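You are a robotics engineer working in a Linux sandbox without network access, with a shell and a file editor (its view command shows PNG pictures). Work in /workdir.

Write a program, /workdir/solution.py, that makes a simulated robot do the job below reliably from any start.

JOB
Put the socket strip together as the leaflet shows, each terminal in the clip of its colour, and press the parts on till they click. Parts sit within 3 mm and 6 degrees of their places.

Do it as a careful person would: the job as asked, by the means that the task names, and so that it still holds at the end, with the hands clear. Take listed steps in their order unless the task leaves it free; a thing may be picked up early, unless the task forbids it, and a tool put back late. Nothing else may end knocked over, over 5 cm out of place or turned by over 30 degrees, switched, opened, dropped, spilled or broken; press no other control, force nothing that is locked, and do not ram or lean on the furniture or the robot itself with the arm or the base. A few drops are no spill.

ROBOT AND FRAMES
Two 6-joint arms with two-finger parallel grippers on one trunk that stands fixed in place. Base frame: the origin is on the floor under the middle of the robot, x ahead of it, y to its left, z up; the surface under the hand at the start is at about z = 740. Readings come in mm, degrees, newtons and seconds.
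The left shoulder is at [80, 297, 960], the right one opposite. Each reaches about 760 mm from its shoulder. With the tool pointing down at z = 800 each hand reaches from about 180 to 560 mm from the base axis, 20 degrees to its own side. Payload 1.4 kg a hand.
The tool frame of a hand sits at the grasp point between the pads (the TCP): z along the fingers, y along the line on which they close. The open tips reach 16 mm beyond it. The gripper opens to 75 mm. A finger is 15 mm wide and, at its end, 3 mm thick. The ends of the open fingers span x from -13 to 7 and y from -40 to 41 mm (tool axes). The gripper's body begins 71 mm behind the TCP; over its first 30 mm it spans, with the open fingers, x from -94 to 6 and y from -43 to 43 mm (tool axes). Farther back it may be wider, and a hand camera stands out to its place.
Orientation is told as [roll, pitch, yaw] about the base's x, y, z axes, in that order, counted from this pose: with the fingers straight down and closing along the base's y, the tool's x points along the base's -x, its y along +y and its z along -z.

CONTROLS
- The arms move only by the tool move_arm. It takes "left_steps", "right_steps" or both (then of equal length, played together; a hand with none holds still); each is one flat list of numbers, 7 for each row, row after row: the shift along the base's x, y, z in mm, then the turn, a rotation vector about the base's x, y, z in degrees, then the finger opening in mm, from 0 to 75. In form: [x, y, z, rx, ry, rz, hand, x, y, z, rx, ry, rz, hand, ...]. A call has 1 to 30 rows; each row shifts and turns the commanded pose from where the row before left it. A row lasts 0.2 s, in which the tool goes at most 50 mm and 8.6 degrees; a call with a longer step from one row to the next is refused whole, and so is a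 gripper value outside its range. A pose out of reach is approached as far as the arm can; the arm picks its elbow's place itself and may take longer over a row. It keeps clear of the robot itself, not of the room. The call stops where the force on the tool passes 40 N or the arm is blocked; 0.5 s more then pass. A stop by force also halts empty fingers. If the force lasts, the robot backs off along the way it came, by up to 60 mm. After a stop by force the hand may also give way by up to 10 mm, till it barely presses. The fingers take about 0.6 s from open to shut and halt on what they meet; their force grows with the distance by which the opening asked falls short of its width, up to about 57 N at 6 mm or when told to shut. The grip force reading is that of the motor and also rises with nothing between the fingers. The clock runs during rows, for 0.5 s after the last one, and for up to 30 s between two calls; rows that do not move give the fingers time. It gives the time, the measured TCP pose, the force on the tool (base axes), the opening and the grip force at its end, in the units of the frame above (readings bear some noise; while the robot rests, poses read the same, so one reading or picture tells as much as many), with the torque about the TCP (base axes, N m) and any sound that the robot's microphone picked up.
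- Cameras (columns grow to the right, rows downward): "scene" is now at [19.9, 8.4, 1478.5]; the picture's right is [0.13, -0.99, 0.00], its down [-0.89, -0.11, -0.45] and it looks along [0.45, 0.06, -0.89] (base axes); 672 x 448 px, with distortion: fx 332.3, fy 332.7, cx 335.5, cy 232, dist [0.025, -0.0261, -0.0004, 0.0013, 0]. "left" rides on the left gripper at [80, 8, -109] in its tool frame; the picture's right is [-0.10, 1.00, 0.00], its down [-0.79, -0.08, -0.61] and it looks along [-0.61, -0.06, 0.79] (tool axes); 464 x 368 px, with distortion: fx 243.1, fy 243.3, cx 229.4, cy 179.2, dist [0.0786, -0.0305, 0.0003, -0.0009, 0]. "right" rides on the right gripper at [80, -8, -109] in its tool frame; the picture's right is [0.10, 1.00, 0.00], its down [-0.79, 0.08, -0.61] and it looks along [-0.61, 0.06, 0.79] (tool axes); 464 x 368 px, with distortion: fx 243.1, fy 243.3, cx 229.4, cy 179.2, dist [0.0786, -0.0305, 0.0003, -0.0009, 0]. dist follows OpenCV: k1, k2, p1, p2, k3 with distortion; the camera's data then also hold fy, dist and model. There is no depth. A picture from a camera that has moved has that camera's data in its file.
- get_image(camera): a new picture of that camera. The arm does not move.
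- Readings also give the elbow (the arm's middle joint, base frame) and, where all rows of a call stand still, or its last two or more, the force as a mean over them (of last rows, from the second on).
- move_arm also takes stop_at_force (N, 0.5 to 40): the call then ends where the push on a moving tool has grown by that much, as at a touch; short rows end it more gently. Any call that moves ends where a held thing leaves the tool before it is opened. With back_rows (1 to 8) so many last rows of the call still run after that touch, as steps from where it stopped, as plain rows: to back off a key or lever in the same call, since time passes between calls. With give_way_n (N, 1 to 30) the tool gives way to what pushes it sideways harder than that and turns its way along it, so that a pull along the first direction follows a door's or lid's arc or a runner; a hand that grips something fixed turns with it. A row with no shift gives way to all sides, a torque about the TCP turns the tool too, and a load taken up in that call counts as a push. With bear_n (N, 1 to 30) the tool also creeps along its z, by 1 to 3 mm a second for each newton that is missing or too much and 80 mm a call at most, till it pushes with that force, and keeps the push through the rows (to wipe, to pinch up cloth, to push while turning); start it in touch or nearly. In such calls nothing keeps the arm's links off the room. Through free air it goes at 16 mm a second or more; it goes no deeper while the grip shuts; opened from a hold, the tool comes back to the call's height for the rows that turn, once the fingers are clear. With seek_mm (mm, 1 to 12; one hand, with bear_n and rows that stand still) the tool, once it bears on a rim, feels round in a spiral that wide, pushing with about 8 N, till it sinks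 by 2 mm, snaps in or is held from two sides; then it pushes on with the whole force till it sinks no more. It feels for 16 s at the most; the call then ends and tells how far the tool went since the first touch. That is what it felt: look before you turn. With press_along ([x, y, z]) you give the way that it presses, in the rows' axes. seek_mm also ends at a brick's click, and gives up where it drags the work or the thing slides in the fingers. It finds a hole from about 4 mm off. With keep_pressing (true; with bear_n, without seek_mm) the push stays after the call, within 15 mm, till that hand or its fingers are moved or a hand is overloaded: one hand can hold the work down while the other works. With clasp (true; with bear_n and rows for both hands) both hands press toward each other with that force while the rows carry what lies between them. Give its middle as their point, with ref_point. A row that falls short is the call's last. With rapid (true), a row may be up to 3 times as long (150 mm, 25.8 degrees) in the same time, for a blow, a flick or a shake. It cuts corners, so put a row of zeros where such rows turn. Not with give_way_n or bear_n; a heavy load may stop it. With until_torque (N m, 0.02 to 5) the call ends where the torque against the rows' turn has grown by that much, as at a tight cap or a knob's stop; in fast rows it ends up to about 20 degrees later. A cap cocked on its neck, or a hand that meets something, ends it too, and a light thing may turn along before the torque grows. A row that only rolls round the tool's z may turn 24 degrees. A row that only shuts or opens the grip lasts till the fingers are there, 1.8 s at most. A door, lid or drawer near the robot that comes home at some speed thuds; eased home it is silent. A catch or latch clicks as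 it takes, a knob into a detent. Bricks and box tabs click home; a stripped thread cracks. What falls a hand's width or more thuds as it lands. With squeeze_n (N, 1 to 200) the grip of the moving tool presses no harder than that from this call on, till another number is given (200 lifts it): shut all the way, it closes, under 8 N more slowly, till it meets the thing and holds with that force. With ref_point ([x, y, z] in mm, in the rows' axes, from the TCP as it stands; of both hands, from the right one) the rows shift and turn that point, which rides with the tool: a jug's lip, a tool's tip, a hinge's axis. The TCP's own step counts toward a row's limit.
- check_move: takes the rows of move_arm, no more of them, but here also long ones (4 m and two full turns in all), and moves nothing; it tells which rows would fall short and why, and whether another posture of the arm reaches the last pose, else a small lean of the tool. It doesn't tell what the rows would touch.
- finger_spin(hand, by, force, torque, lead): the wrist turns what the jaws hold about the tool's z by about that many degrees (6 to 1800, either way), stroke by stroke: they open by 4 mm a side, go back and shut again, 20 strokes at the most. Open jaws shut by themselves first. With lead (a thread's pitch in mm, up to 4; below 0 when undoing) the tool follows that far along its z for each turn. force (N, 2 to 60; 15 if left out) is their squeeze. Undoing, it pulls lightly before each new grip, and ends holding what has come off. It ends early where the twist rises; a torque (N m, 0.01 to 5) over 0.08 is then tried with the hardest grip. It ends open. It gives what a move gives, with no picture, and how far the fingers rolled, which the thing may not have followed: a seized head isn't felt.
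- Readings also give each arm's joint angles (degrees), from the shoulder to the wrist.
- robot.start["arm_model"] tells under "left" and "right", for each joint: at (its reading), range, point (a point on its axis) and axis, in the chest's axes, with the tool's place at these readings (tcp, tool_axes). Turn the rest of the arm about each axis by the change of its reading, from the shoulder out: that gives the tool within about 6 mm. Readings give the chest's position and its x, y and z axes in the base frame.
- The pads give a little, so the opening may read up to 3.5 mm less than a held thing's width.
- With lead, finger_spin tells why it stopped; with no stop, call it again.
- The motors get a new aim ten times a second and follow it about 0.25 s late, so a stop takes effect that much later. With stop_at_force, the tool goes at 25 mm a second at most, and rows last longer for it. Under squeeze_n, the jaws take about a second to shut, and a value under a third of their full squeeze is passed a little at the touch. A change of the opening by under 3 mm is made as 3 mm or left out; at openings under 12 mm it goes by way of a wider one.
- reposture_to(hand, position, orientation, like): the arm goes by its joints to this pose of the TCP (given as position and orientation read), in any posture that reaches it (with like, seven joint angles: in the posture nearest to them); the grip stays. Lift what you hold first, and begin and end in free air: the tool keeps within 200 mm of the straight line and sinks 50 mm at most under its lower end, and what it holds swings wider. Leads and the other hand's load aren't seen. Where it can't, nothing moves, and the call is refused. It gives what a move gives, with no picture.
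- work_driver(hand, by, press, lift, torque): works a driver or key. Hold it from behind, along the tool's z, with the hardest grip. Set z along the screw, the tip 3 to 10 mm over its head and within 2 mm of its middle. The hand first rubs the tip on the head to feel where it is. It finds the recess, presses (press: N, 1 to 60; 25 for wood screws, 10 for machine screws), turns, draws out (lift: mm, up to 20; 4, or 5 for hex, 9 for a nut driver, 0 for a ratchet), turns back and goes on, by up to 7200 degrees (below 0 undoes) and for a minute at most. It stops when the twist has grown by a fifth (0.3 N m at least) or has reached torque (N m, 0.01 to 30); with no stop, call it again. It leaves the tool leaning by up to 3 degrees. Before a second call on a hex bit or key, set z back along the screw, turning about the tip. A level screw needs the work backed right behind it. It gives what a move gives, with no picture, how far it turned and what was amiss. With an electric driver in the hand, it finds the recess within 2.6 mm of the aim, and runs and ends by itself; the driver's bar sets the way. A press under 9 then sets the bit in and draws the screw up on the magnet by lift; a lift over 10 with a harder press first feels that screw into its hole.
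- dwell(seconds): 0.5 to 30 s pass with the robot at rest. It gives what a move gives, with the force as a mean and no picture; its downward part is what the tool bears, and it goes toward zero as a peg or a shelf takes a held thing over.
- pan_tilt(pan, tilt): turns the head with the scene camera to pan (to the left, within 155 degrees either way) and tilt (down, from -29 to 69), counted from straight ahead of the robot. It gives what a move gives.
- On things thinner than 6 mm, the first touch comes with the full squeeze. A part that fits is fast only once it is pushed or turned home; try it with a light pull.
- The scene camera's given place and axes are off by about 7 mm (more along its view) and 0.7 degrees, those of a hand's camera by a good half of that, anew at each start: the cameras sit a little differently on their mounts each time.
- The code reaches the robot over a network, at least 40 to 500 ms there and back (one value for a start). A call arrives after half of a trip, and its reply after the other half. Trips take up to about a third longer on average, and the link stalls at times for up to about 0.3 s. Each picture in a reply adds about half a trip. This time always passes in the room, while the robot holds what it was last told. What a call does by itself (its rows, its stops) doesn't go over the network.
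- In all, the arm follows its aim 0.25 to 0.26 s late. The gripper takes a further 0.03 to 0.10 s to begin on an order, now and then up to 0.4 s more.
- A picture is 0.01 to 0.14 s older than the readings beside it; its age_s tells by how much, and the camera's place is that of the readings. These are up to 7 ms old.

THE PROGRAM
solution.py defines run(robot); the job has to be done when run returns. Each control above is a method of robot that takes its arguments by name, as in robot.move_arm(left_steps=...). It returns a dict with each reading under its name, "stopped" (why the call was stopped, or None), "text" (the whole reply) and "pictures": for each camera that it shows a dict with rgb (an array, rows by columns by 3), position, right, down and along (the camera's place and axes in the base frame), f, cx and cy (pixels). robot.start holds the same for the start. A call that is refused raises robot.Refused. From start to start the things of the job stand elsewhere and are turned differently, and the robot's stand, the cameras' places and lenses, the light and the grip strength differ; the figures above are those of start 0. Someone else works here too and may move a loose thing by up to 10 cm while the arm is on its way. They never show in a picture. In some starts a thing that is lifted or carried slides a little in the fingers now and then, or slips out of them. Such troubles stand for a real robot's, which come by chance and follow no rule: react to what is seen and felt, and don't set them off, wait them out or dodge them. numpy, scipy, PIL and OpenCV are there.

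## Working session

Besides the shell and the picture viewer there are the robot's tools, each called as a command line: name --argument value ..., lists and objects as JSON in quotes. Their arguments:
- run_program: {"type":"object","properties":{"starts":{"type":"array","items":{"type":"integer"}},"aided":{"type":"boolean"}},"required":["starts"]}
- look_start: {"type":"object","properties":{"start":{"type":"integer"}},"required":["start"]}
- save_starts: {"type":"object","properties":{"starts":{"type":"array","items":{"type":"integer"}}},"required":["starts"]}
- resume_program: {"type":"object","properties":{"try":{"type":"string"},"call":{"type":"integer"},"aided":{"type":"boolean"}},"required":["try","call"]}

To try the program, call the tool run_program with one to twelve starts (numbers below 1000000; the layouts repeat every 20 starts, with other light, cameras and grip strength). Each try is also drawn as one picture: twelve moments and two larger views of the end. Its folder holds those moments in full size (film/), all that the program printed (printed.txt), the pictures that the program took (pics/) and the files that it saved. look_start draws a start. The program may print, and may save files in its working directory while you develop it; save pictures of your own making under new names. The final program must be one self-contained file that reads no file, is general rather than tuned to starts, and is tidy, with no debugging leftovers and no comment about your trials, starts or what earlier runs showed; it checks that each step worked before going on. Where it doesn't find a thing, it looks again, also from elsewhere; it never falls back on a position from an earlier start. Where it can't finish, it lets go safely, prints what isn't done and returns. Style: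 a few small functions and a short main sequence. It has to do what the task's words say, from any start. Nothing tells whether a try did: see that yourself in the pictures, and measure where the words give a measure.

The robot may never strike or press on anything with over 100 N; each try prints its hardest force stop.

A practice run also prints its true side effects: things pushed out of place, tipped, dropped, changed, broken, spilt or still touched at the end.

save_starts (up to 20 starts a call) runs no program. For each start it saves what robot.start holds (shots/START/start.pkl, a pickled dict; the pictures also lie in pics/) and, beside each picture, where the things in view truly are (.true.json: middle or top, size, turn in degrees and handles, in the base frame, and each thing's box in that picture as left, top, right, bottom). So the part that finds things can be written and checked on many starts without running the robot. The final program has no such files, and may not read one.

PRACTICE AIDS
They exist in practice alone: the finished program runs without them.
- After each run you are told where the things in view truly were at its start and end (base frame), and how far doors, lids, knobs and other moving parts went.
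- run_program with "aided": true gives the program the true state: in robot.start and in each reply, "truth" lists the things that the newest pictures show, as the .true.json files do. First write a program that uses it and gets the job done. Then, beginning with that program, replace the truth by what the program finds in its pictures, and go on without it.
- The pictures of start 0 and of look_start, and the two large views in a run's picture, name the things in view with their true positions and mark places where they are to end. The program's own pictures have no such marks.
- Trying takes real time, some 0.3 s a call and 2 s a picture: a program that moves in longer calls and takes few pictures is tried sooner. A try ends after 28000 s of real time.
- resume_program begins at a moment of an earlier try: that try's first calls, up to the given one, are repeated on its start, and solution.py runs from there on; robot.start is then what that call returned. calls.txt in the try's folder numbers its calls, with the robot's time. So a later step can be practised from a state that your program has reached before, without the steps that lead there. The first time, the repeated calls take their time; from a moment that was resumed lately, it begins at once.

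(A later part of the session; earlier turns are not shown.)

```bash
cd /workdir; cat src/c_vision.py src/d_find.py
```

```text
# ---------------------------------------------------------------- fitting shapes to pictures

FITS = 0.48    # the share of a shape's edges that a picture has to show


class Picture:
    def __init__(self, data):
        self.data = data
        self.rgb = data['rgb'].astype(np.float32)
        steps = np.diff(cv2.blur(self.rgb, (1, 5)), axis=1)
        self.grain = 0.5 + 2.5 * np.median(abs(steps.mean(2)))
        self.mask = np.zeros(self.rgb.shape[:2], np.uint8)
        self.pose = flat(*data['position'])
        axes = np.array([data['right'], data['down'], data['along']]).T
        self.pose[:3, :3] = Rotation.from_matrix(axes).as_matrix()

    def project(self, points):
        """The pixels of points that are given in the camera's frame."""
        k1, k2, p1, p2, k3 = self.data['dist']
        depth = np.maximum(points[..., 2], 1)
        x, y = points[..., 0] / depth, points[..., 1] / depth
        r = np.minimum(x * x + y * y, 2.5)
        gain = 1 + r * (k1 + r * (k2 + r * k3))
        u = x * gain + 2 * p1 * x * y + p2 * (r + 2 * x * x)
        v = y * gain + 2 * p2 * x * y + p1 * (r + 2 * y * y)
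        return np.stack([self.data['cx'] + self.data['f'] * u, self.data['cy'] + self.data['fy'] * v], -1)

    def shows(self, pixels):
        column, row = pixels.round().astype(int).T
        height, width = self.mask.shape
        inside = (column > 3) & (column < width - 4) & (row > 3) & (row < height - 4)
        inside[inside] = self.mask[row[inside], column[inside]] == 0
        return inside

    def normals(self, points, along):
        """Which way is across each edge in the picture, and how long a millimetre of it looks."""
        tangent = self.project(points + along) - self.project(points)
        return unit(tangent[:, ::-1] * [-1, 1]), norm(tangent, axis=1)


def sample(image, pixels, how=cv2.INTER_LINEAR):
    return cv2.remap(image, pixels.astype(np.float32), None, how, borderMode=cv2.BORDER_REPLICATE)


def cast(rays, shapes, poses, ground):
    """Depth, colour and face (0 to 2, or 3 for the ground) that rays from the camera meet."""
    depth, colour, face = np.full(len(rays), 9.0), np.tile(ground, (len(rays), 1)) * 1.0, np.full(len(rays), 3)
    for shape, T in zip(shapes, poses):
        slope = (1 / (rays @ T[:3, :3] + 1e-7)).T.astype(np.float32)
        ends = (shape.boxes[:, :2] - inv(T)[:3, 3].astype(np.float32))[..., None] * slope
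        enter, leave = np.minimum(ends[:, 0], ends[:, 1]), np.maximum(ends[:, 0], ends[:, 1]).min(1)
        reach = enter.max(1)
        reach[(reach > leave) | (reach < 0)] = 9
        hit = np.flatnonzero(reach.min(0) < depth)
        nearest = reach.argmin(0)[hit]
        depth[hit], colour[hit] = reach[nearest, hit], shape.boxes[nearest, 2]
        face[hit] = enter[nearest, :, hit].argmax(1)
    return depth, colour, face


def contrast(colours, faces):
    """The change of colour across edges that holds in any light; zero where there is none."""
    least, most = np.array([0.25, 0.25, 0.8, 0.6])[faces], np.array([0.85, 0.85, 1.3, 1.3])[faces]
    level, hue = norm(colours, axis=2), unit(colours)
    brighter = np.maximum(level * least - (level * most)[::-1], 0)
    change = (hue[0] - hue[1]) * (level * (least + most) / 2).mean(0)[:, None]
    change += (brighter[0] - brighter[1])[:, None] * unit(hue.sum(0))
    return unit(change) * (norm(change, axis=1) > 12)[:, None]


def shape_edges(picture, shapes, poses, ground):
    """The edge points in sight: their numbers, normals, changes of colour and weights."""
    points = np.vstack([apply(T, shape.points) for shape, T in zip(shapes, poses)])
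    along = np.vstack([shape.along @ T[:3, :3].T for shape, T in zip(shapes, poses)])
    index = np.flatnonzero(picture.shows(picture.project(points)) & (points[:, 2] > 0.6 * norm(points, axis=1)))
    points, along = points[index], along[index]
    aside = 0.3 * unit(np.cross(points, along))
    depths, colours, faces = map(np.array, zip(*(cast(points + s * aside, shapes, poses, ground) for s in (1, -1))))
    gap = (depths - 1) * norm(points, axis=1)
    real = (colours[0] != colours[1]).any(1) | (faces[0] != faces[1]) | (abs(gap[0] - gap[1]) > 3)
    keep = real & (gap.min(0) > -1.5)
    normal, length = picture.normals(points, along)
    return index[keep], normal[keep], contrast(colours, faces)[keep], np.minimum(length, 1)[keep]


def find_edges(picture, pixels, normal, change, reach):
    """How far along its normal each edge lies from its pixel, and how clear it is."""
    offsets = np.arange(-reach - 1, reach + 1.1, 0.5)
    line = pixels[:, None] + normal[:, None] * offsets[:, None]
    tangent = (normal[:, ::-1] * [1, -1])[:, None]
    profile = sum(sample(picture.rgb, line + k * tangent, cv2.INTER_CUBIC) for k in range(-2, 3)) / 5
    slope, known = profile[:, 2:] - profile[:, :-2], change.any(1)
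    strength = np.where(known[:, None], (slope * change[:, None]).sum(2), norm(slope, axis=2) * (reach <= 2))
    before, at, after, offsets = strength[:, :-2], strength[:, 1:-1], strength[:, 2:], offsets[2:-2]
    merit = at * (at >= before) * (at > after) * np.exp(-(offsets / reach) ** 2)
    best = np.arange(len(merit)), merit.argmax(1)
    fraction = 0.25 * (before - after)[best] / np.minimum((before - 2 * at + after)[best], -1e-3)
    grain = picture.grain * np.where(known, np.hypot(change.sum(1) / 1.8, 0.3), 1)
    clarity = np.clip((at[best] / grain - 0.8) / 4, 0, 1) * (merit[best] > 0) * np.where(known, 1, 0.3)
    return offsets[best[1]] + np.clip(fraction, -0.5, 0.5), clarity


def linearise(picture, points_at, x, index):
    """The pixels of some edge points, and how they move with each unknown."""
    pixels = picture.project(points_at(x)[index])
    moved = [picture.project(points_at(x + 0.01 * e)[index]) for e in np.eye(len(x))]
    return pixels, (np.stack(moved, -1) - pixels[..., None]) / 0.01


def rough_search(picture, points_at, edges_at, cov):
    """Tries many values of the unknowns, ever closer round the best ones."""
    random, root = np.random.default_rng(0), np.linalg.cholesky(cov)
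    best = np.zeros((1, len(cov)))
    for count, spread, width in ((3000, 1, 3), (1000, 0.4, 2.5), (700, 0.2, 2), (700, 0.08, 1.2)):
        index, normal, change, _ = edges_at(best[0])
        use = random.permutation(np.flatnonzero(change.any(1)))[:150]
        if len(use) < 5:
            break
        pixels, slopes = linearise(picture, points_at, best[0], index[use])
        trials = best[np.arange(count) % len(best)] + spread * random.normal(size=(count, len(cov))) @ root.T
        pixels = pixels + np.tensordot(trials - best[0], slopes, (1, 2))
        image = cv2.GaussianBlur(picture.rgb, (0, 0), width / 2.5)
        across = sample(image, pixels + width * normal[use]) - sample(image, pixels - width * normal[use])
        merit = np.tanh(np.einsum('tpc,pc->tp', across, change[use]) / 40).mean(1)
        merit -= 0.002 * (np.linalg.solve(root, trials.T) ** 2).sum(0)
        best = trials[np.argsort(-merit)[:int(12 * spread) + 1]]
    return best[0]


def align(picture, points_at, edges_at, cov, rough=True):
    """Fits unknowns of mean zero and covariance cov, so that points_at(x) lies on the picture's edges.

    Returns the unknowns, their new covariance, and for each edge point the weight
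    with which it was expected and with which it was found.
    """
    x = rough_search(picture, points_at, edges_at, cov) if rough else np.zeros(len(cov))
    prior = information = inv(cov)
    expected, found = np.zeros((2, len(points_at(x))))
    for reach in (5, 3, 2, 1.5):
        index, normal, change, weight = edges_at(x)
        if len(index) < 5:
            return x, cov, expected, found
        pixels, slopes = linearise(picture, points_at, x, index)
        offset, clarity = find_edges(picture, pixels, normal, change, reach)
        slopes, move = np.einsum('pk,pkx->px', normal, slopes), np.zeros(len(x))
        for _ in range(5):
            trust = weight * clarity / (1 + ((offset - slopes @ move) * 3 / reach) ** 2)
            information = prior + slopes.T @ (slopes * trust[:, None])
            move = np.linalg.solve(information, slopes.T @ (trust * offset) - prior @ x)
        x = x + move
    expected[index] = weight * np.where(change.any(1), 1, 0.5)
    found[index] = expected[index] * (clarity > 0.2) * (abs(offset - slopes @ move) < 0.8)
    return x, inv(information), expected, found


def fit_shapes(picture, shapes, poses_at, cov, ground, rough=True):
    """Fits shapes whose poses in the camera's frame are poses_at(x); also tells how well each fits."""
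    def points_at(x):
        return np.vstack([apply(T, shape.points) for shape, T in zip(shapes, poses_at(x))])

    def edges_at(x):
        return shape_edges(picture, shapes, poses_at(x), ground)

    x, cov, expected, found = align(picture, points_at, edges_at, cov, rough)
    starts = np.cumsum([0] + [len(shape.points) for shape in shapes[:-1]])
    return x, cov, np.add.reduceat(found, starts), np.add.reduceat(expected, starts)


# Corners of a finger in the tool's frame, with y counted outward from its pad.
FINGER = np.array([[6.3, 2.5, 14], [7.5, 6.5, -14.2], [7.55, 18.3, -42.9],
                   [6.3, 0, 14], [-7.7, 0, 14], [-37.6, 0.7, -25.1], [7.5, 0, -52], [7.5, 28, -52], [-60, 10, -52]])


def finger_corners(side, opening):
    return (FINGER + [0, opening / 2, 0]) * [1, side, 1]


def mask_gripper(picture, mount, opening):
    picture.mask[270:] = 1
    for side in (-1, 1):
        outline = picture.project(apply(inv(mount), finger_corners(side, opening)))
        cv2.fillConvexPoly(picture.mask, cv2.convexHull(outline.round().astype(np.int32)), 1)
    picture.mask = cv2.dilate(picture.mask, np.ones((7, 7), np.uint8))


def fit_mount(picture, mount, opening):
    """The camera's true pose in the tool's frame, from the outline of the open fingers."""
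    points, along, outward = [], [], []
    for side, (a, b, count, out) in itertools.product((-1, 1), ((0, 1, 10, 1), (1, 2, 16, 1), (3, 4, 6, -1),
                                                                (4, 5, 14, -1), (3, 0, 3, 0))):
        corners = finger_corners(side, opening)
        points += list(np.linspace(corners[a], corners[b], count + 2)[1:-1])
        along += [unit(corners[b] - corners[a])] * count
        outward += [(0, side * out, out == 0)] * count

    def points_at(x, shift=0):
        return apply(inv(mount @ pose(x)), np.array(points) + shift)

    def edges_at(x):
        normal, _ = picture.normals(points_at(x), points_at(x, along) - points_at(x))
        way = np.sign(((picture.project(points_at(x, outward)) - picture.project(points_at(x))) * normal).sum(1))
        return np.arange(len(way)), normal * way[:, None], unit(np.ones((len(way), 3))), np.full(len(way), 4.0)

    x, _, expected, found = align(picture, points_at, edges_at, np.diag([4, 4, 6, 0.3, 0.3, 0.3]) ** 2)
    return mount @ pose(x), found.sum() / expected.sum()


# ---------------------------------------------------------------- finding things by their looks

CELL = 2.5


def grid(middle, half):
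    """Points on the table round a middle."""
    x, y = (m + CELL * np.arange(-(h // CELL), h // CELL + 1) for m, h in zip(middle, half))
    return np.stack(np.meshgrid(x, y, [TABLE_TOP], indexing='ij'), -1)[:, :, 0]


def grown(mask, x, y=None):
    """The cells within so many mm of a mask."""
    size = 2 * int(x / CELL) + 1, 2 * int((y or x) / CELL) + 1
    return cv2.dilate(mask.astype(np.uint8), np.ones(size, np.uint8)) > 0


def hull(mask):
    cells = mask.astype(np.uint8)
    return cv2.fillConvexPoly(cells, cv2.convexHull(cv2.findNonZero(cells)), 1) > 0


def correlate(image, kernel):
    return fftconvolve(image, kernel[::-1, ::-1].astype(np.float32), 'same', (0, 1))


def tones(rgb):
    """Colours on a scale on which brightness counts less than hue."""
    logs = np.log(np.maximum(rgb, 0) + 25, dtype=np.float32)
    return logs - 0.8 * logs.mean(-1, keepdims=True)


class TopView:
    """A picture laid out flat on the table."""

    def __init__(self, picture, camera, middle, half):
        self.eye, self.points = camera[:3, 3], grid(middle, half)
        seen = apply(inv(camera), self.points)
        pixels = picture.project(seen)
        self.shown = picture.shows(pixels.reshape(-1, 2)).reshape(pixels.shape[:2]) & (seen[..., 2] > 0)
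        self.rgb = sample(picture.rgb, pixels)
        self.blur = 0.3 + (self.eye[2] - TABLE_TOP) / picture.data['f'] / CELL

    def render(self, shape, place, ground):
        """The cells round a shape at a place, their colours, and which of them are close to it."""
        corners = apply(place, shape.points) - self.eye
        corners = self.eye[:2] + corners[:, :2] * (TABLE_TOP - self.eye[2]) / corners[:, 2:]
        points = grid((corners.min(0) + corners.max(0)) / 2, np.ptp(corners, axis=0) / 2 + 10)
        _, colour, face = cast(points.reshape(-1, 3) - self.eye, [shape], [flat(*-self.eye) @ place], ground)
        colour, face = colour.reshape(points.shape), face.reshape(points.shape[:2])
        shadow = cv2.GaussianBlur((face < 3) * 1.0, (0, 0), 8 / CELL)
        colour *= np.choose(face, (0.5, 0.5, 1, 1 - 0.7 * shadow))[..., None]
        grey = colour.mean(2, keepdims=True).repeat(3, 2)
        hue = cv2.GaussianBlur(colour - grey, (0, 0), 1.6 * self.blur)
        return points, cv2.GaussianBlur(grey, (0, 0), self.blur) + hue, hull(grown(face < 3, 10))

    def search(self, shape, ground, yaws, allowed):
        """The best likeness of a shape among the allowed cells, and the pose that has it."""
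        if not allowed.any():
            return 0, None
        window = np.ix_(*(grown(allowed, shape.size.max() / 2 + 20).any(axis) for axis in (1, 0)))
        image = tones(np.where(self.shown[..., None], self.rgb, np.median(self.rgb[allowed], 0))[window])
        image, cells, allowed = image - image.mean((0, 1)), self.points[window], allowed[window]
        power = (image ** 2).sum(2, keepdims=True)
        shrink, best = 1 - shape.size[2] / (self.eye[2] - TABLE_TOP), (0, None)
        for yaw in yaws:
            place = flat(*cells[allowed].mean(0)[:2], TRAY_FLOOR if ground == TRAY else TABLE_TOP, yaw)
            points, rgb, close = self.render(shape, place, ground)
            template, weight = tones(rgb) - tones(rgb)[close].mean(0), close[..., None] / close.sum()
            shared = correlate(image, template * weight).sum(2)
            seen = correlate(power, weight)[..., 0] - (correlate(image, weight) ** 2).sum(2)
            likeness = allowed * 2 * shared / (seen + template[close].var(0).sum())
            if likeness.max() > best[0]:
                shift = cells.reshape(-1, 3)[likeness.argmax()] - points.mean((0, 1))
                best = likeness.max(), flat(*shift * shrink) @ place
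        return best

    def trays(self):
        """The cells of the two green trays; the grey table shows the colour of the light."""
        rgb = cv2.GaussianBlur(self.rgb, (0, 0), 1) + 10
        red, green, blue = np.moveaxis(rgb / np.median(rgb[self.shown], 0), -1, 0)
        count, patches = cv2.connectedComponents(((green > 1.2 * red) & (green > blue) & self.shown).astype(np.uint8))
        return sorted((hull(patches == patch) for patch in range(1, count)), key=np.sum)[-2:]

    def under(self, thing, margin):
        return (abs(apply(inv(thing.pose), self.points)[..., :2]) < thing.shape.size[:2] / 2 + margin).all(2)


def fallen(picture, thing):
    """The pose of a frame that lies askew near where it was dropped."""
    def fit(place):
        x, _, found, expected = fit_shapes(picture, [thing.shape], lambda x: [inv(picture.pose) @ place @ pose(x)],
                                           np.diag([14, 14, 5, 3, 4, 6]) ** 2, EITHER)
        return found[0] / (expected[0] + 3), place @ pose(x)

    thing.pose = flat(*thing.pose[:2, 3], TRAY_FLOOR + 12, yaw_of(thing.pose))
    return max(map(fit, thing.guesses(25, 25, 5, 0, 5, 14)), key=lambda find: find[0])[1]
```

```bash
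cd /workdir; cat src/e_arm.py src/f_look.py
```

```text
# ---------------------------------------------------------------- the arms

JOINTS = [0, 1, 3, 4, 5, 6]
STIFFNESS = np.radians([80, 80, 80, 10, 10, 10])          # N m per degree
FRICTION = np.array([0.22, 1.35, 0.7, 0.6, 0.63, 0.56])   # how far a joint trails its aim
BACKLASH = np.array([0.19, 0, 0, 0.05, 0.1, 0.05])        # how far a link trails its motor
STILL = np.array([0.04, 0.05, 0.04, 0.08, 0.08, 0.15])    # smaller turns are not worth making
BENT = 34                                                 # with a straighter elbow the readings are too far off
CHEST = 200                                               # a hand's camera stays ahead of this x
WIDE, TRAVEL = 75, 845                                    # the widest opening; a height clear of all parts


class Arm:
    """An arm that is aimed in true poses: it allows for friction, backlash and its readings' errors."""

    def __init__(self, robot, side):
        self.robot, self.side, self.reply = robot, side, robot.start
        model, chest = robot.start['arm_model'][side], np.array(robot.start['chest position'])
        self.axes = unit(np.array(model['axis'])[JOINTS])
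        self.pivots = np.array(model['point'])[JOINTS] + chest
        self.zero, self.limits = np.array(model['at'])[JOINTS], np.array(model['range'])[JOINTS]
        self.limits[2, 0] = BENT
        self.tool = self.pose_read()
        self.mount = inv(self.tool) @ Picture(robot.start['pictures'][side]).pose
        self.motors = self.links = self.aim = self.seen_at = self.zero
        self.origin, self.bias, self.bias_cov = np.eye(4), np.zeros(6), np.diag([1, 2.5, 2.5, 3, 2, 2.0]) ** 2
        self.friction, self.way = FRICTION, np.zeros(6)
        self.opening, self.held, self.in_hand = WIDE, None, None
        self.calibrated = self.parked = self.clicked = False

    def pose_read(self):
        return pose_from_angles(self.reply[self.side + '_position'], self.reply[self.side + '_orientation'])

    def width(self):
        return self.reply[self.side + '_gripper_width']

    def force(self):
        return norm(self.reply[self.side + '_wrist_force'])

    def forward(self, joints):
        """The tool's pose, and its shift and turn per degree of each joint."""
        T, axes, pivots = np.eye(4), [], []
        for axis, pivot, angle in zip(self.axes, self.pivots, joints - self.zero):
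            axes.append(T[:3, :3] @ axis)
            pivots.append(apply(T, pivot))
            turn = pose([0, 0, 0, *(axis * angle)])
            turn[:3, 3] = pivot - apply(turn, pivot)
            T = T @ turn
        T = T @ self.tool
        return T, np.hstack([np.radians(np.cross(axes, T[:3, 3] - pivots)), axes]).T

    def pose(self, correction=0):
        return self.origin @ self.forward(self.links + self.bias + correction)[0]

    def heading(self, place):
        return np.degrees(np.arctan2(*(place[:2] - self.pivots[0, :2])[::-1]))

    def solve(self, goal, margin=2):
        """The joint angles that come nearest to a true pose, and whether they reach it."""
        goal = inv(self.origin) @ goal
        outward = self.heading(goal[:3, 3])
        joints = np.array([outward, 30, 70, 75, 90, wrap(angles_of(goal)[2] - outward)])
        joints[[0, 5]] *= np.sign(self.axes[[0, 5], 2])
        low, high = self.limits.T + [[margin], [-margin]]
        for _ in range(14):
            T, slopes = self.forward(joints + self.bias)
            error = step(T, goal)
            move = np.linalg.solve(slopes, error)
            move = np.linalg.lstsq(slopes * np.where(move > 0, joints < high, joints > low), error, rcond=None)[0]
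            if norm(move) < 0.002:
                break
            joints = np.clip(joints + move / max(1, abs(move).max() / 25), low, high)
        return joints, norm(error) < 0.1

    def trail(self, joints):
        """How far each joint trails its aim; the shoulder's friction grows with the reach."""
        reach = np.degrees(abs(self.forward(joints)[1][2, 1]))
        return self.friction * [1, 0.25 + reach / 580, 1, 1, 1, 1]

    def send(self, aims, rest=2):
        """Leads the commanded joint angles through the aims and takes the new readings."""
        rows, poses = [], [self.forward(aim)[0] for aim in [self.aim] + aims]
        for row in map(step, poses, poses[1:]):
            count = int(max(norm(row[:3]) / 49, norm(row[3:]) / 8.5)) + 1
            rows += [row / count] * count
        rows += [np.zeros(6)] * rest
        self.aim, self.parked, width = aims[-1] if aims else self.aim, False, self.width()
        for first in range(0, len(rows), 30):
            numbers = [float(number) for row in rows[first:first + 30] for number in (*row, self.opening)]
            self.reply = self.robot.move_arm(**{self.side + '_steps': numbers})
            sound = str(self.reply.get('heard'))
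            self.clicked = sound.rfind('snap') > sound.rfind('pop') or self.clicked and 'pop' not in sound
            log('!!', self.reply.get('heard'), self.reply['stopped']) if self.reply.get('heard') or self.reply['stopped'] else 0
            if self.reply['stopped']:
                break
        coarse = np.array(self.reply[self.side + '_joint angles'])[JOINTS]
        T, slopes = self.forward(coarse)
        self.motors = coarse + np.clip(np.linalg.solve(slopes, step(T, self.pose_read())), -0.3, 0.3)
        self.links = np.clip(self.links, self.motors - BACKLASH, self.motors + BACKLASH)
        adrift = abs(self.aim - self.motors)[1:3].max() > 4 and self.force() < 8
        if adrift or self.reply['stopped'] or 'out of reach' in self.reply['text']:
            log('!! resync', self.aim - self.motors)
            self.aim = self.motors    # the robot has given up its aim
        if self.held and self.width() < width - 3:
            thing, self.held = self.held, None
            thing.pose, thing.askew = at_height(self.pose() @ self.in_hand, thing.pose[2, 3]), thing.kind.bar > 0
            raise Mishap('it slipped out of the fingers')

    def follow(self, poses, touch=False):
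        """Moves the tool through true poses, first taking up each joint's friction where it turns round."""
        links, way, aims = self.links, self.way, [self.aim]
        for target, _ in map(self.solve, poses):
            moves = abs(target - links) > STILL
            way = np.where(moves, np.sign(target - links), way)
            lead = way * (self.trail(target) + BACKLASH)
            if len(aims) == 1 and (way != self.way).any():
                aims.append(np.where(moves, links + lead, aims[-1]))
            aims.append(np.where(moves, target + lead, aims[-1]))
            links = np.where(moves, target, links)
        self.way = way
        self.send(aims[1:])
        lagged(self, aims, self.friction, touch, links)
        if not touch:
            if self.reply['stopped']:
                raise Mishap('the arm was stopped on its way')
            error = (self.aim - self.motors - way * self.trail(links)) * (aims[-1] != aims[0])
            self.aim = self.aim - error + 0.7 * np.clip(error, -1, 1)
            self.friction = np.clip(self.friction + 0.06 * error * way, 0.6 * FRICTION, 1.4 * FRICTION)

    def go(self, goal, pace=35, touch=False):
        """Moves straight to the goal, at so many mm a row; the wrist turns the way that its range allows."""
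        ends = np.array([np.r_[T[:3, 3], angles_of(T)] for T in (self.pose(), goal)])
        for end in ends:
            end[5] = self.heading(end) + wrap(end[5] - self.heading(end))
        way = ends[1] - ends[0]
        count = int(max(norm(way[:3]) / pace, norm(way[3:]) / 7.5)) + 1
        self.follow([pose_from_angles(at[:3], at[3:]) for at in np.linspace(*ends, count + 1)[1:]], touch)

    def travel(self, goal):
        """Rises, crosses over at the goal's height and arrives there."""
        if goal[2, 3] > self.pose()[2, 3] + 5:
            self.go(at_height(self.pose(), min(goal[2, 3], TRAVEL)), 15)
        self.go(goal)

    def park(self):
        """Leaves the bench to the other arm and to the scene camera."""
        if not self.parked:
            self.travel(hand_pose(flat(240, 470 * np.sign(self.pivots[0, 1]), 950), 0))
            self.parked = True

    def bear(self, force):
        """Bears straight down on what the tool touches, with about so many newtons."""
        lead = -force * np.degrees(self.forward(self.links + self.bias)[1][2]) / 1000 / STIFFNESS
        self.way = np.sign(lead) * (abs(lead) > 1)
        self.send(list(np.linspace(self.aim, self.motors + lead + self.way * self.trail(self.links), 4)[1:]))

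    def press(self, limit):
        """Bears down harder and harder till something clicks or the limit is reached, and then lets up."""
        for force in range(10, limit + 1, 5):
            if not self.clicked:
                self.bear(force)
                log('BEAR', force, self.reply[self.side + '_wrist_force'], self.clicked)
        self.send([])
        self.bear(0)

    def grip(self, opening):
        self.opening = min(opening, WIDE)
        self.send([], rest=5)

    def picture(self):
        return Picture(self.robot.get_image(camera=self.side)['pictures'][self.side])


# ---------------------------------------------------------------- looking with a hand's camera

def hand_picture(arm):
    picture = arm.picture()
    mask_gripper(picture, arm.mount, arm.width())
    return picture


def compare(arm, picture, thing, place, shift, turn, slide=0.2, seated=None):
    """Fits the arm's errors, a thing near a place and the held part to a picture.

    Shift, turn and slide say how unsure the last two are. The scores tell how well the thing fits,
    and how well the held part does, or else a part that is seated on the thing.
    """
    lift = shift if thing.askew else 0.001
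    shapes, spread = [thing.shape], [shift, shift, lift, lift / 2, lift / 2, turn]
    if arm.held or seated:
        shapes.append((arm.held or seated).shape)
        spread += [slide, 0.3, slide, 0.3, slide, 0.3]

    def poses_at(x):
        seen = inv(arm.pose(x[:6]) @ arm.mount) @ place @ pose(x[6:12])
        if arm.held:
            return [seen, inv(arm.mount) @ pose(x[12:]) @ arm.in_hand]
        return [seen, seen @ seated.pose @ pose(x[12:])] if seated else [seen]

    cov = np.diag([0] * 6 + spread) ** 2.0
    cov[:6, :6] = arm.bias_cov + np.diag(0.08 + 0.01 * abs(arm.links - arm.seen_at)) ** 2
    x, cov, found, expected = fit_shapes(picture, shapes, poses_at, cov, thing.ground())
    expected *= 0.75 if thing.askew else 1    # some of it may be hidden
    debug(picture, shapes, poses_at(x), thing.ground(), thing.kind.name, x, found / (expected + 3), expected)
    return x, cov, found / (expected + 3)


def look(arm, thing, shift, turn, slide=0.2, picture=None, seated=None):
    """Corrects the poses of the arm, of a thing and of the held part from a picture, and gives the scores."""
    picture = picture or hand_picture(arm)
    x, cov, scores = compare(arm, picture, thing, thing.pose, shift, turn, slide, seated)
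    moved = [((10, 4, slide), 0.1)] * int(scores[0] < 0.7)
    slid = [((shift, turn, 4), 0.25)] * int(bool(arm.held) and slide > 0.3 and scores[1] < 0.45)
    for doubts, margin in moved + slid:
        wider = compare(arm, picture, thing, thing.pose, *doubts, seated)
        if wider[2].sum() > scores.sum() + margin:
            log('WIDER', doubts, scores, wider[2])
            x, cov, scores = wider
    if scores[0] > FITS:
        arm.bias, arm.bias_cov, arm.seen_at = arm.bias + x[:6], cov[:6, :6], arm.links
        thing.pose = thing.pose @ pose(x[6:12])
    if arm.held and scores[1] > FITS:
        arm.in_hand = pose(x[12:]) @ arm.in_hand
    return scores


def watch(arm, thing, *doubts, picture=None):
    """Looks at a thing, and makes sure that it is still there."""
    if look(arm, thing, *doubts, picture=picture)[0] <= FITS:
        raise Mishap(f'the {thing.kind.name} is not where it was')


def sight(arm, thing):
    """Finds a part below the hand, where its place is known only roughly."""
    picture, yaw, camera = hand_picture(arm), yaw_of(thing.pose), arm.pose() @ arm.mount
    guesses = thing.guesses(8, 8, 12, 3, 4, 2) if thing.askew else []
    if thing.shape.size[0] < 100:
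        view = TopView(picture, camera, thing.pose[:2, 3], np.full(2, thing.shape.size.max() / 2 + 70))
        turns = np.arange(-40, 50, 10) if thing.kind is SOCKET else np.arange(-90, 90, 10)
        guesses = [view.search(thing.shape, thing.ground(), yaw + some, view.under(thing, 25))[1]
                   for some in turns.reshape(-1, 3)]
    if guesses:
        fits = [(compare(arm, picture, thing, at, 5, 5), at) for at in [thing.pose] + guesses if at is not None]
        (x, _, _), at = max(fits, key=lambda fit: fit[0][2][0])
        thing.pose = at @ pose(x[6:12])
    watch(arm, thing, 5, 5, picture=picture)
    if thing.kind is SOCKET:
        camera = arm.pose() @ arm.mount
        thing.pose = min((thing.pose, thing.pose @ flat(yaw=90)), key=lambda place: sample(
            picture.rgb, picture.project(apply(inv(camera) @ place, PIN_HOLES))).sum())
    if abs(wrap(yaw_of(thing.pose) - yaw)) > 45:
        raise Turned(f'the {thing.kind.name} lies at another angle')


def calibrate(arm, things):
    """Learns the errors of the arm's readings and of its camera's place from views of the long things."""
    offsets, arm.origin, arm.opening = [], np.eye(4), WIDE
    for thing in things:
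        copy, seen = Thing(thing.kind, thing.pose), False
        copy.shape = thing.shape
        for crosswise in (True, False):
            views = [at_height(copy.pose @ grasp, TRAVEL + 20) for grasp, _ in grasps(thing.kind, crosswise)]
            view = next((view for view in views if stretch(arm, view) < np.inf), None)
            if view is None:
                continue
            arm.travel(view)
            picture = arm.picture()
            mount, score = fit_mount(picture, arm.mount, arm.width())
            log('mount', score, mount[:3, 3])
            arm.mount = mount if score > FITS else arm.mount
            mask_gripper(picture, arm.mount, arm.width())
            seen |= look(arm, copy, *((3, 1) if seen else (12, 4)), picture=picture)[0] > FITS
        offsets += [thing.pose[:2, 3] - copy.pose[:2, 3]] * int(seen)
    if not offsets:
        raise Mishap(f'the {arm.side} hand sees nothing that it knows')
    arm.origin, arm.calibrated = flat(*np.mean(offsets, 0)), True
    log('calibrated', arm.side, arm.bias, offsets)
```

```bash
cd /workdir; cat src/g_work.py
```

```text
# ---------------------------------------------------------------- taking, putting and inserting

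# How a part is landed in one try after another: the ways that it slides, and how far it is pressed.
LANDINGS = list(zip([(1, 1), (1, 1), (1, -1), (1, 1), (-1, 1)] * 3, [1.5, 0.5, 1, 2] * 4))

# The stages of a landing: shift along and across the strip, height, slant along and across, and rows to get there.
SCOOP = np.array([(-4, -4, 17, 1, 1, 0), (-4, -4, 8, 1, 1, 0), (-4, -4, 0, 1, 1, 3), (5, -4, 0, 1, 1, 5),
                  (2, 5, 0, 1, 1, 5), (3, 5, -2, 0, 0, 11), (0.5, 0.5, -5.5, 0, 0, 3)])
STRADDLE = np.array([(-3, -3, 17, 1, 0, 0), (-3, -3, 9, 1, 0, 0), (-3, -3, 3, 1, 0, 3), (5, -3, 3, 1, 0, 5),
                     (0, -3, 0.5, 0, 1, 10), (0, 6, 0, 0, 1, 5), (0, 5, -3, 0, 0, 8), (0, 0.5, -5.5, 0, 0, 3)])


def grasps(kind, crosswise=False):
    """The tool's poses in a thing's frame, each with the width between the pads.

    A crosswise grasp serves only to move the thing; it takes a frame by a crossbar.
    """
    turn = kind.turn + 90 * crosswise
    bars = (-27, 27) if crosswise and kind.bar else (0,)
    width = kind.bar if crosswise and kind.bar else kind.shape.size[1 - turn // 90 % 2]
    for lean, x, half in itertools.product((15, 25, 35) if crosswise else (15, 20, 25), bars, (0, 180)):
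        yield hand_pose(flat(x, 0, kind.hold, turn + half), lean) @ flat(z=-10), width


def stretch(arm, goal):
    """How awkward it is for the arm to work at a pose; infinite where it is too far."""
    joints, reached = arm.solve(at_height(goal, max(goal[2, 3], TRAVEL)), margin=7)
    if not reached or (goal @ arm.mount)[0, 3] < CHEST:
        return np.inf
    return (max(0, 2 * BENT - joints[2]) + abs(angles_of(goal)[1])) / 10


def reaches(arm, kind, place):
    return any(stretch(arm, place @ grasp) < np.inf for grasp, _ in grasps(kind))


def carry(arm, place, clearance):
    """Carries the held thing to above a place, its underside so high over the table."""
    arm.travel(at_height(place, TABLE_TOP + clearance) @ inv(arm.in_hand))


def close_on(arm, thing, width):
    arm.grip(0)
    log('closed', arm.width(), width)
    if not width - 4 < arm.width() < width + 2:
        arm.grip(width + 8)
        raise Mishap('the grasp missed')
    arm.held = thing


def pick(arm, thing, grasp, width):
    arm.opening = min(width + 24, WIDE)
    arm.travel(at_height(thing.pose @ grasp, TRAVEL))
    sight(arm, thing)
    arm.opening = min(width + 15, WIDE)
    arm.go(raised(thing.pose @ grasp, 24), 12)
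    watch(arm, thing, 2, 2)
    for _ in range(6):
        arm.go(thing.pose @ grasp, 6)
        watch(arm, thing, 1.5, 1.5)
        error = step(arm.pose(), thing.pose @ grasp)
        log('grasp err', error)
        if norm(error[:2]) < 2.8 and abs(error[2]) < 1.2:
            break
    close_on(arm, thing, width)
    seen = inv(arm.pose()) @ thing.pose
    arm.in_hand = pose([0, 0, 0, 0, turn_of(seen @ grasp)[1], 0]) @ inv(grasp)
    arm.in_hand[[0, 2], 3] = seen[[0, 2], 3]


def release(arm):
    arm.held = None
    arm.grip(arm.width() + 6)
    arm.go(raised(arm.pose(), 25), 8)


def put(arm, place, clearance):
    """Sets the held thing down."""
    carry(arm, place, clearance)
    arm.go(raised(place, 12) @ inv(arm.in_hand), 12)
    arm.go(raised(place, -2) @ inv(arm.in_hand), 3, touch=True)
    arm.held.pose, arm.held.askew = place, False
    release(arm)


def miss(arm, strip, seat):
    """How far the held part is from its seat, in the strip's axes."""
    return step(seat, inv(strip.pose) @ arm.pose() @ arm.in_hand)


def land(arm, strip, seat, flips, depth):
    """Brings the held part down aslant, so that one corner dips in, slides it to the walls and rights it."""
    kind = arm.held.kind
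    way = np.sign(seat[:2, 3] - apply(inv(strip.pose), arm.pivots[0])[:2]) * flips
    if kind is ROCKER:
        way[0] = -np.sign(seat[0, 3])

    def tool_at(stage):
        tilt = (stage[3:5] * way * kind.tilt)[::-1] * [-1, 1]
        shift = pose([*(stage[:2] * way), kind.lead_in + stage[2] - depth, *tilt, 0])
        return strip.pose @ flat(*seat[:3, 3]) @ shift @ flat(yaw=yaw_of(seat)) @ inv(arm.in_hand)

    stages = STRADDLE if kind is GROMMET else SCOOP
    arm.go(tool_at(stages[0]), 8)
    watch(arm, strip, 4, 1.5, 0.4)
    before = strip.pose  # dev
    arm.go(tool_at(stages[1]), 3)
    log('STAGE', miss(arm, strip, seat)[:5] * [*way, 1, -way[1], way[0]] - [0, 0, kind.lead_in, 0, 0])
    for start, end in zip(stages[1:], stages[2:]):
        arm.follow([tool_at(stage) for stage in np.linspace(start, end, int(end[5]) + 1)[1:]], touch=True)
        log('STAGE', miss(arm, strip, seat)[:5] * [*way, 1, -way[1], way[0]] - [0, 0, kind.lead_in, 0, 0])
    look(arm, strip, 3, 1.5)
    log('LAND', kind.name, (f'{flips[0] < 0:d}{flips[1] < 0:d}d{depth}', *way.astype(int).tolist(), round(float(norm(step(before, strip.pose)[:2])), 1)), miss(arm, strip, seat), arm.reply[arm.side + '_wrist_force'])
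    return miss(arm, strip, seat)[2] < kind.lead_in - 1.8


def press_top(arm, strip, seat):
    """Lets go of a part that is all but home and presses on its top; takes it again unless it clicks."""
    part, holding, width = arm.held, arm.pose(), arm.width()
    release(arm)
    tips = holding @ flat(-6, 0, -15)
    tips[:3, 3] += apply(strip.pose @ seat, [0, 0, part.kind.hold]) - holding[:3, 3]
    arm.opening = width - 7
    arm.go(raised(tips, 16), 5)
    arm.follow([raised(tips, height) for height in range(12, -5, -4)], touch=True)
    arm.press(max(part.kind.push, 20))
    log('TOP', arm.clicked)
    arm.go(raised(holding, 25), 8)
    if not arm.clicked:
        arm.grip(width + 8)
        arm.go(holding, 5)
        close_on(arm, part, width)


def push_home(arm, strip, seat):
    """Pushes the held part down, and tells whether it went home."""
    kind, start = arm.held.kind, arm.pose()
    arm.follow([raised(start, -z) for z in np.arange(3, max(miss(arm, strip, seat)[2], 1) + 3, 3)], touch=True)
    log('DOWN', miss(arm, strip, seat), arm.reply[arm.side + '_wrist_force'])
    arm.press(kind.push)
    look(arm, strip, 2, 1, 0.5)
    log('HOME', miss(arm, strip, seat))
    nearly = miss(arm, strip, seat)[2] < min(3.5, kind.lead_in - 1.8)
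    if nearly and not arm.clicked and kind is not GROMMET:
        press_top(arm, strip, seat)
    return nearly if kind is GROMMET else arm.clicked


def insert(arm, strip, seat, clearance):
    """Puts the held part on its seat; each time it lands on the rim, it is aimed better."""
    kind, arm.clicked = arm.held.kind, False
    carry(arm, strip.pose @ seat, clearance)
    watch(arm, strip, 8, 4, 0.7)
    for flips, depth in LANDINGS:
        if land(arm, strip, seat, flips, depth) and push_home(arm, strip, seat):
            break
        arm.go(raised(arm.pose(), max(kind.lead_in + 9 - miss(arm, strip, seat)[2], 1)), 6, touch=True)
    else:
        raise Mishap('it does not go in')
    if arm.held:
        release(arm)
    arm.go(at_height(arm.pose(), max(TRAVEL, arm.pose()[2, 3])), 15)
    seated = look(arm, strip, 3, 1.5, 0.5, seated=Thing(kind, flat(*seat[:3, 3])))[1]
    log('SEATED', seated)
    if not arm.clicked and seated < 0.4:
        raise Mishap('it did not stay in its place')
```

```bash
cd /workdir; cat src/h_main.py; cat dev/final.py; cat dev/build.sh; cat dev/x5.py
```

```text
# ---------------------------------------------------------------- the job

class Bench:
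    """What the robot knows of the bench, and which arm does what."""

    def __init__(self, robot):
        self.robot, self.arms = robot, [Arm(robot, side) for side in ('left', 'right')]
        self.strip = Thing(HOUSING)
        self.loose = [Thing(kind) for kind in LEAFLET for _ in kind.seats]
        self.view = self.trays = self.gap = None
        self.outdated = True

    def survey(self, pan):
        """Finds the trays, the housing and the loose parts with the scene camera."""
        self.clear()
        self.robot.pan_tilt(pan=pan, tilt=60)
        picture = Picture(self.robot.get_image(camera='scene')['pictures']['scene'])
        view = self.view = TopView(picture, picture.pose, (450, 60), (300, 700))
        trays = view.trays()
        if len(trays) < 2:
            raise Mishap('the trays are not in sight')
        self.trays = trays[0] | trays[1]
        self.gap = hull(self.trays) & ~self.trays
        zones = [(trays[0], TRAY), (trays[1], TRAY), (grown(self.gap | self.trays, 40) & ~self.trays, TABLE)]
        open_cells = view.shown.copy()
        for thing in [self.strip] + self.loose[::-1]:
            first, last = (-180, 180) if thing is self.strip else (-135, -45) if thing.kind is SOCKET else (-180, 0)
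            yaws = range(first, last, 6 if thing.shape.size[0] > 100 else 15)
            finds = [view.search(thing.shape, ground, yaws, zone & open_cells)
                     for zone, ground in zones[2 * (thing is self.strip):]]
            likeness, place = max(finds, key=lambda find: find[0])
            log('survey', thing.kind.name, likeness, *([place[:3, 3], yaw_of(place)] if place is not None else []))
            if likeness > 0.45:
                thing.pose = place
                thing.askew &= not self.trays[view.under(thing, 8)].all()
                open_cells &= ~view.under(thing, 12)
            if thing.askew:
                thing.pose = fallen(picture, thing)
                log('fallen', thing.pose[:3, 3], yaw_of(thing.pose), turn_of(inv(flat(yaw=yaw_of(thing.pose))) @ thing.pose))
        if self.strip.pose is None:
            raise Mishap('the housing is not in sight')

    def found(self, kind=None):
        return [part for part in self.loose if part.pose is not None and kind in (None, part.kind)]

    def clearance(self):
        return max(self.strip.shape.size[2], 38) + 22

    def use(self, arm):
        for other in self.arms:
            if other is not arm:
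                other.park()
        if not arm.calibrated:
            calibrate(arm, [part for part in self.found() if part.kind.bar] + [self.strip])

    def spots(self, thing):
        """Flat, free places for a thing whose length lies along the base's y."""
        blocked = ~grown(self.trays | self.gap, 5 if thing is self.strip else 28)
        blocked |= grown(self.trays, 6) & grown(~self.trays, 10)
        for other in self.found() + [self.strip]:
            blocked |= self.view.under(other, 4) & (other is not thing)
        free = ~grown(blocked, thing.shape.size[1] / 2 + 22, thing.shape.size[0] / 2 + 12)
        free &= ~self.trays | (thing is not self.strip)
        points = np.where(self.trays[..., None], self.view.points + [0, 0, TRAY_FLOOR - TABLE_TOP], self.view.points)
        return [flat(*point, -90) for point in points[::3, ::3][free[::3, ::3]]]

    def plan(self, kind, start, ends, crosswise=(False,)):
        """The easiest way for one arm to take a thing from its place to one of the ends, or None."""
        plans = []
        for arm, across in itertools.product(self.arms, crosswise):
            for grasp, width in grasps(kind, across):
                taking = stretch(arm, start @ grasp) + across
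                if taking < np.inf and width < WIDE - 8:
                    plans += [(taking + stretch(arm, end @ grasp) + abs(turn_of(end @ inv(start))[2]) // 120 * 3,
                               arm, grasp, width, end) for end in ends]
        return min((plan for plan in plans if plan[0] < np.inf), key=lambda plan: plan[0], default=None)

    def insertion(self, kind, start, seat):
        return self.plan(kind, start, [self.strip.pose @ seat @ flat(yaw=half) for half in (0, 180)])

    def move(self, thing, spots, suits):
        """Moves a thing to the first of the spots that suits and is in reach, and tells whether it did."""
        for spot in spots[:300:3]:
            ends = [spot] if thing is self.strip else [spot, spot @ flat(yaw=180)]
            plan = suits(spot) and self.plan(thing.kind, thing.pose, ends, {True, thing.askew})
            if plan:
                _, arm, grasp, width, end = plan
                log('=== move', thing.kind.name, arm.side, plan[0], thing.pose[:2, 3], end[:2, 3], angles_of(thing.pose @ grasp))
                self.use(arm)
                pick(arm, thing, grasp, width)
                put(arm, end, self.clearance())
                return True
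        return False

    def farthest(self, place, arms):
        return max(norm(place[:2, 3] - arm.pivots[0, :2]) for arm in arms)

    def handy(self, place):
        """Whether the housing could still be taken if the work pushed it a little away from this place."""
        return any(reaches(arm, HOUSING, flat(30) @ place) for arm in self.arms)

    def bring_housing(self):
        """Moves the housing nearer where that lets the arms put on the parts of their own trays."""
        def served(place):
            kinds = {part.kind for part in self.loose}
            left, right = ({kind for kind in kinds if all(reaches(arm, kind, place @ seat) for seat in kind.seats)}
                           for arm in self.arms)
            return 3 * (left | right == kinds) + 3 * self.handy(place) + (GROMMET in left) + (SOCKET in right)

        now = served(self.strip.pose)
        half = flat(yaw=180 * (yaw_of(self.strip.pose) > 0))
        spots = [spot @ half for spot in self.spots(self.strip) if spot[0, 3] > CHEST + 130]
        spots.sort(key=lambda spot: self.farthest(spot, self.arms))
        log('served', now, served(spots[0]) if spots else None)
        self.move(self.strip, spots[:4], lambda spot: served(spot) > now)

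    def relay(self, part, seat):
        """Moves a part to where the arm that reaches its seat can take it, or else nearer to that arm."""
        giver, other = sorted(self.arms, key=lambda arm: self.farthest(part.pose, [arm]))
        taker = giver if reaches(giver, part.kind, self.strip.pose @ seat) else other
        spots = sorted(self.spots(part), key=lambda spot: max(self.farthest(spot, [giver, taker]), 380)
                       + 0.1 * norm(step(spot, part.pose)[:2]))
        if not self.move(part, spots, lambda spot: self.insertion(part.kind, spot, seat)):
            self.move(part, spots, lambda spot: self.farthest(spot, [taker]) < self.farthest(part.pose, [taker]) - 15)

    def fit(self, kind, seat):
        """Puts a part of a kind on its seat."""
        def plans():
            return [(plan, part) for part in self.found(kind) if (plan := self.insertion(kind, part.pose, seat))]

        if not self.found(kind):
            raise Mishap('it is not in sight')
        if self.found(kind)[0].askew:
            self.relay(self.found(kind)[0], seat)
        if not (plans() and self.handy(self.strip.pose)):
            self.bring_housing()
        for _ in range(3):
            if not plans():
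                self.relay(min(self.found(kind), key=lambda part: norm(step(part.pose, self.strip.pose)[:2])), seat)
        if not plans():
            raise Mishap('no arm can bring it to its place')
        (cost, arm, grasp, width, end), part = min(plans(), key=lambda item: item[0][0])
        log('=== fit', kind.name, arm.side, cost, angles_of(part.pose @ grasp), angles_of(end @ grasp))
        seat = inv(self.strip.pose) @ end
        self.use(arm)
        pick(arm, part, grasp, width)
        insert(arm, self.strip, seat, self.clearance())
        self.loose.remove(part)
        self.strip.add(kind, seat)

    def clear(self):
        """Puts back what a hand still holds, and takes both hands away."""
        for arm in self.arms:
            if arm.held:
                put(arm, arm.held.pose, self.clearance())
            arm.park()

    def attempt(self, name, action, *arguments):
        """Does a step, and after a mishap looks at the bench anew and does it again."""
        for pan in (5, 5, 5, 20, -10) * 2:
            try:
                if self.outdated:
                    self.survey(pan)
                self.outdated = False
                action(*arguments)
                return True
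            except (Mishap, self.robot.Refused) as mishap:
                self.outdated = not isinstance(mishap, Turned)
                print(f'{name}: {mishap}')
                log('MISHAP', name, mishap)
        return False


def run(robot):
    bench = Bench(robot)
    steps = [('housing', bench.bring_housing)]
    steps += [(kind.name, bench.fit, kind, seat) for kind in LEAFLET for seat in kind.seats]
    while steps and bench.attempt(*steps[0]):
        steps.pop(0)
    for _ in range(3):
        with suppress(Mishap, robot.Refused):
            bench.clear()
    print('not done: ' + ', '.join(name for name, *_ in steps) if steps else 'the socket strip is together')
# builds the final solution.py: the sources without the development lines
import glob,re
out=[]
for f in sorted(glob.glob('/workdir/src/[a-y]_*.py')):
    for l in open(f):
        if re.match(r'\s*(log|debug|lagged)\(',l) or l.rstrip().endswith('# dev'): continue
        out.append(l)
s=''.join(out).rstrip()+'\n'
open('/workdir/solution.py','w').write(s)
for i,l in enumerate(s.split('\n')):
    if len(l)>120: print('long',i+1,len(l))
print(len(s.split('\n')),'lines')
#!/bin/bash
cd /workdir; cat src/[a-y]_*.py dev/dbg.py > solution.py
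if [ -n "$2" ]; then python -c "
import zlib,base64,sys
print('BLOB =',base64.b64encode(zlib.compress(open('$2','rb').read())))" >> solution.py; fi
cat dev/$1 >> solution.py; python -c "import solution"
_attempt = Bench.attempt
def attempt(self, name, action, *a):
    checkpoint(str(12 - len(self.loose)), self)
    return _attempt(self, name, action, *a)
Bench.attempt = attempt
if 'BLOB' in globals():
    def run(robot):
        bench = restore(BLOB)
        steps = [(kind.name, bench.fit, kind, seat) for kind in LEAFLET for seat in kind.seats][12 - len(bench.loose):]
        while steps and bench.attempt(*steps[0]):
            steps.pop(0)
        bench.clear()
        print('left', len(steps))
run = harness(run)
```

```bash
cd /workdir; ls; ls runs 2>/dev/null | tail -5; ls -d */035_start39 035_start39 2>/dev/null; cat dev/dbg.py; cat dev/lib.py; cat dev/gt.py
```

```text
dev
pics
runs
shots
solution.py
src
start0
035_start46
035_start47
035_start51
035_start58
035_start71
runs/035_start39
# ---- development aids
import pickle, sys, traceback
np.set_printoptions(linewidth=200, suppress=True, precision=2)
class Rec:
    def __init__(s, robot):
        s.r = robot; s.start = robot.start; s.Refused = robot.Refused; s.n = 0; s.log = []; s.t = 0
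    def __getattr__(s, name):
        if name.startswith('__'): raise AttributeError(name)
        def call(**kw):
            o = getattr(s.r, name)(**kw); s.n += 1; s.t = o.get('time', s.t)
            s.log.append((s.n, name, kw, {k: v for k, v in o.items() if k != 'pictures'}))
            return o
        return call
REC = [None]; LOG = []; SHOTS = []
def log(*a):
    LOG.append(f'[{REC[0].n if REC[0] else 0}] ' + ' '.join(f'{x:.2f}' if isinstance(x, float) else str(x) for x in a))
def debug(picture, shapes, poses, ground, name, x, scores, expected):
    log('   fit', len(SHOTS), name, x, 'score', scores, expected.round())
    SHOTS.append((REC[0].n, name, picture.data, picture.mask, [s.boxes for s in shapes], poses, ground))
LAGS = []
def lagged(arm, aims, before, touch, links):
    LAGS.append(dict(n=REC[0].n, side=arm.side, moved=aims[-1] != aims[0], way=arm.way, lag=arm.aim - arm.motors, before=before, q=arm.motors, touch=touch, rows=len(aims), err=arm.links - links, held=arm.held and arm.held.kind.name))
class _P(pickle.Pickler):
    def persistent_id(s, o):
        if isinstance(o, Rec): return 'robot'
        if isinstance(o, type) and globals().get(o.__name__) is o: return 'class ' + o.__name__
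        if isinstance(o, Shape):
            for k, v in globals().items():
                if v is o: return 'class ' + k
            for i, v in enumerate([HOUSING] + LEAFLET):
                if v.shape is o: return 'shape %d' % i
        if isinstance(o, Kind): return 'kind %d' % ([HOUSING] + LEAFLET).index(o)
    def reducer_override(s, o):
        if not isinstance(o, type) and globals().get(type(o).__name__) is type(o) and hasattr(o, '__dict__'):
            return object.__new__, (type(o),), o.__dict__
        return NotImplemented
class _U(pickle.Unpickler):
    def persistent_load(s, p):
        if p == 'robot': return REC[0]
        if p[0] == 'c': return globals()[p[6:]]
        k = ([HOUSING] + LEAFLET)[int(p.split()[1])]
        return k if p[0] == 'k' else k.shape
def checkpoint(name, state):
    with open(f'ck_{name}_{REC[0].n}.pkl', 'wb') as f: _P(f).dump(state)
    log('checkpoint', name)
def restore(blob):
    import io, base64, zlib
    return _U(io.BytesIO(zlib.decompress(base64.b64decode(blob)))).load()
def show(a, tag=''):
    r = a.reply
    log(tag, 'pose', a.pose()[:3, 3], angles_of(a.pose()), 'lag', a.aim - a.motors, 'F', r[a.side + '_wrist_force'], 'w', a.width(), r['stopped'] or '', [l for l in r['text'].split('\n') if 'sound' in l or 'click' in l or 'reach' in l] or '')
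def harness(main):
    def run(robot):
        REC[0] = Rec(robot); LOG.clear(); SHOTS.clear(); LAGS.clear()
        try: main(REC[0])
        except Exception: traceback.print_exc(file=sys.stdout)
        open('log.txt', 'w').write('\n'.join(LOG) + '\n')
        pickle.dump(LAGS, open('lags.pkl', 'wb')); pickle.dump(SHOTS, open('fits.pkl', 'wb')); pickle.dump(REC[0].log, open('calls.pkl', 'wb'))
    return run
def truth(robot, name):
    return [flat(*t['centre'][:2], t['foot_top_z'][0], t['yaw']) for t in robot.start['truth'] if name in t['name'] and 'tray' not in t['name']]
import pickle,time,sys,glob
for f in sorted(glob.glob('/workdir/src/[a-y]*.py')): exec(open(f).read())
np.set_printoptions(linewidth=200,suppress=True,precision=2,formatter={'float':lambda x:'%5.2f'%x})
def log(*a): pass
def debug(*a): pass
def lagged(*a): pass
_s=open('/workdir/dev/t1.py').read();exec(_s[_s.index('def overlay'):_s.index("if __name__")])
sys.path.insert(0,'/workdir/dev');from lay import things
def start(s): return pickle.load(open(f'/workdir/shots/{s}/start.pkl','rb'))
def paint(v): return np.vstack([PALETTE,[(255,0,255)]]).astype(np.uint8)[v.kinds][::-1,::-1]
# gt.py run name from to : hand and true poses of things
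import pickle,sys
c=pickle.load(open(f'/workdir/runs/{sys.argv[1]}/calls.pkl','rb'));last=None;side=sys.argv[5] if len(sys.argv)>5 else 'left'
for n,name,kw,o in c:
    if int(sys.argv[3])<=n<=int(sys.argv[4]):
        t=[(x['centre'],x['yaw'],x['tilt']) for x in o.get('truth',[]) if sys.argv[2] in x['name']]
        if name!='get_image': print(n,o['time'],o.get(side+'_position'),o.get(side+'_orientation'),o.get(side+'_gripper_width'),len(kw.get(side+'_steps',[]))//7,o.get('heard') or '',o['stopped'] or '',t if t!=last else '')
        else: print(n,'pic',t if t!=last else '')
        last=t
```

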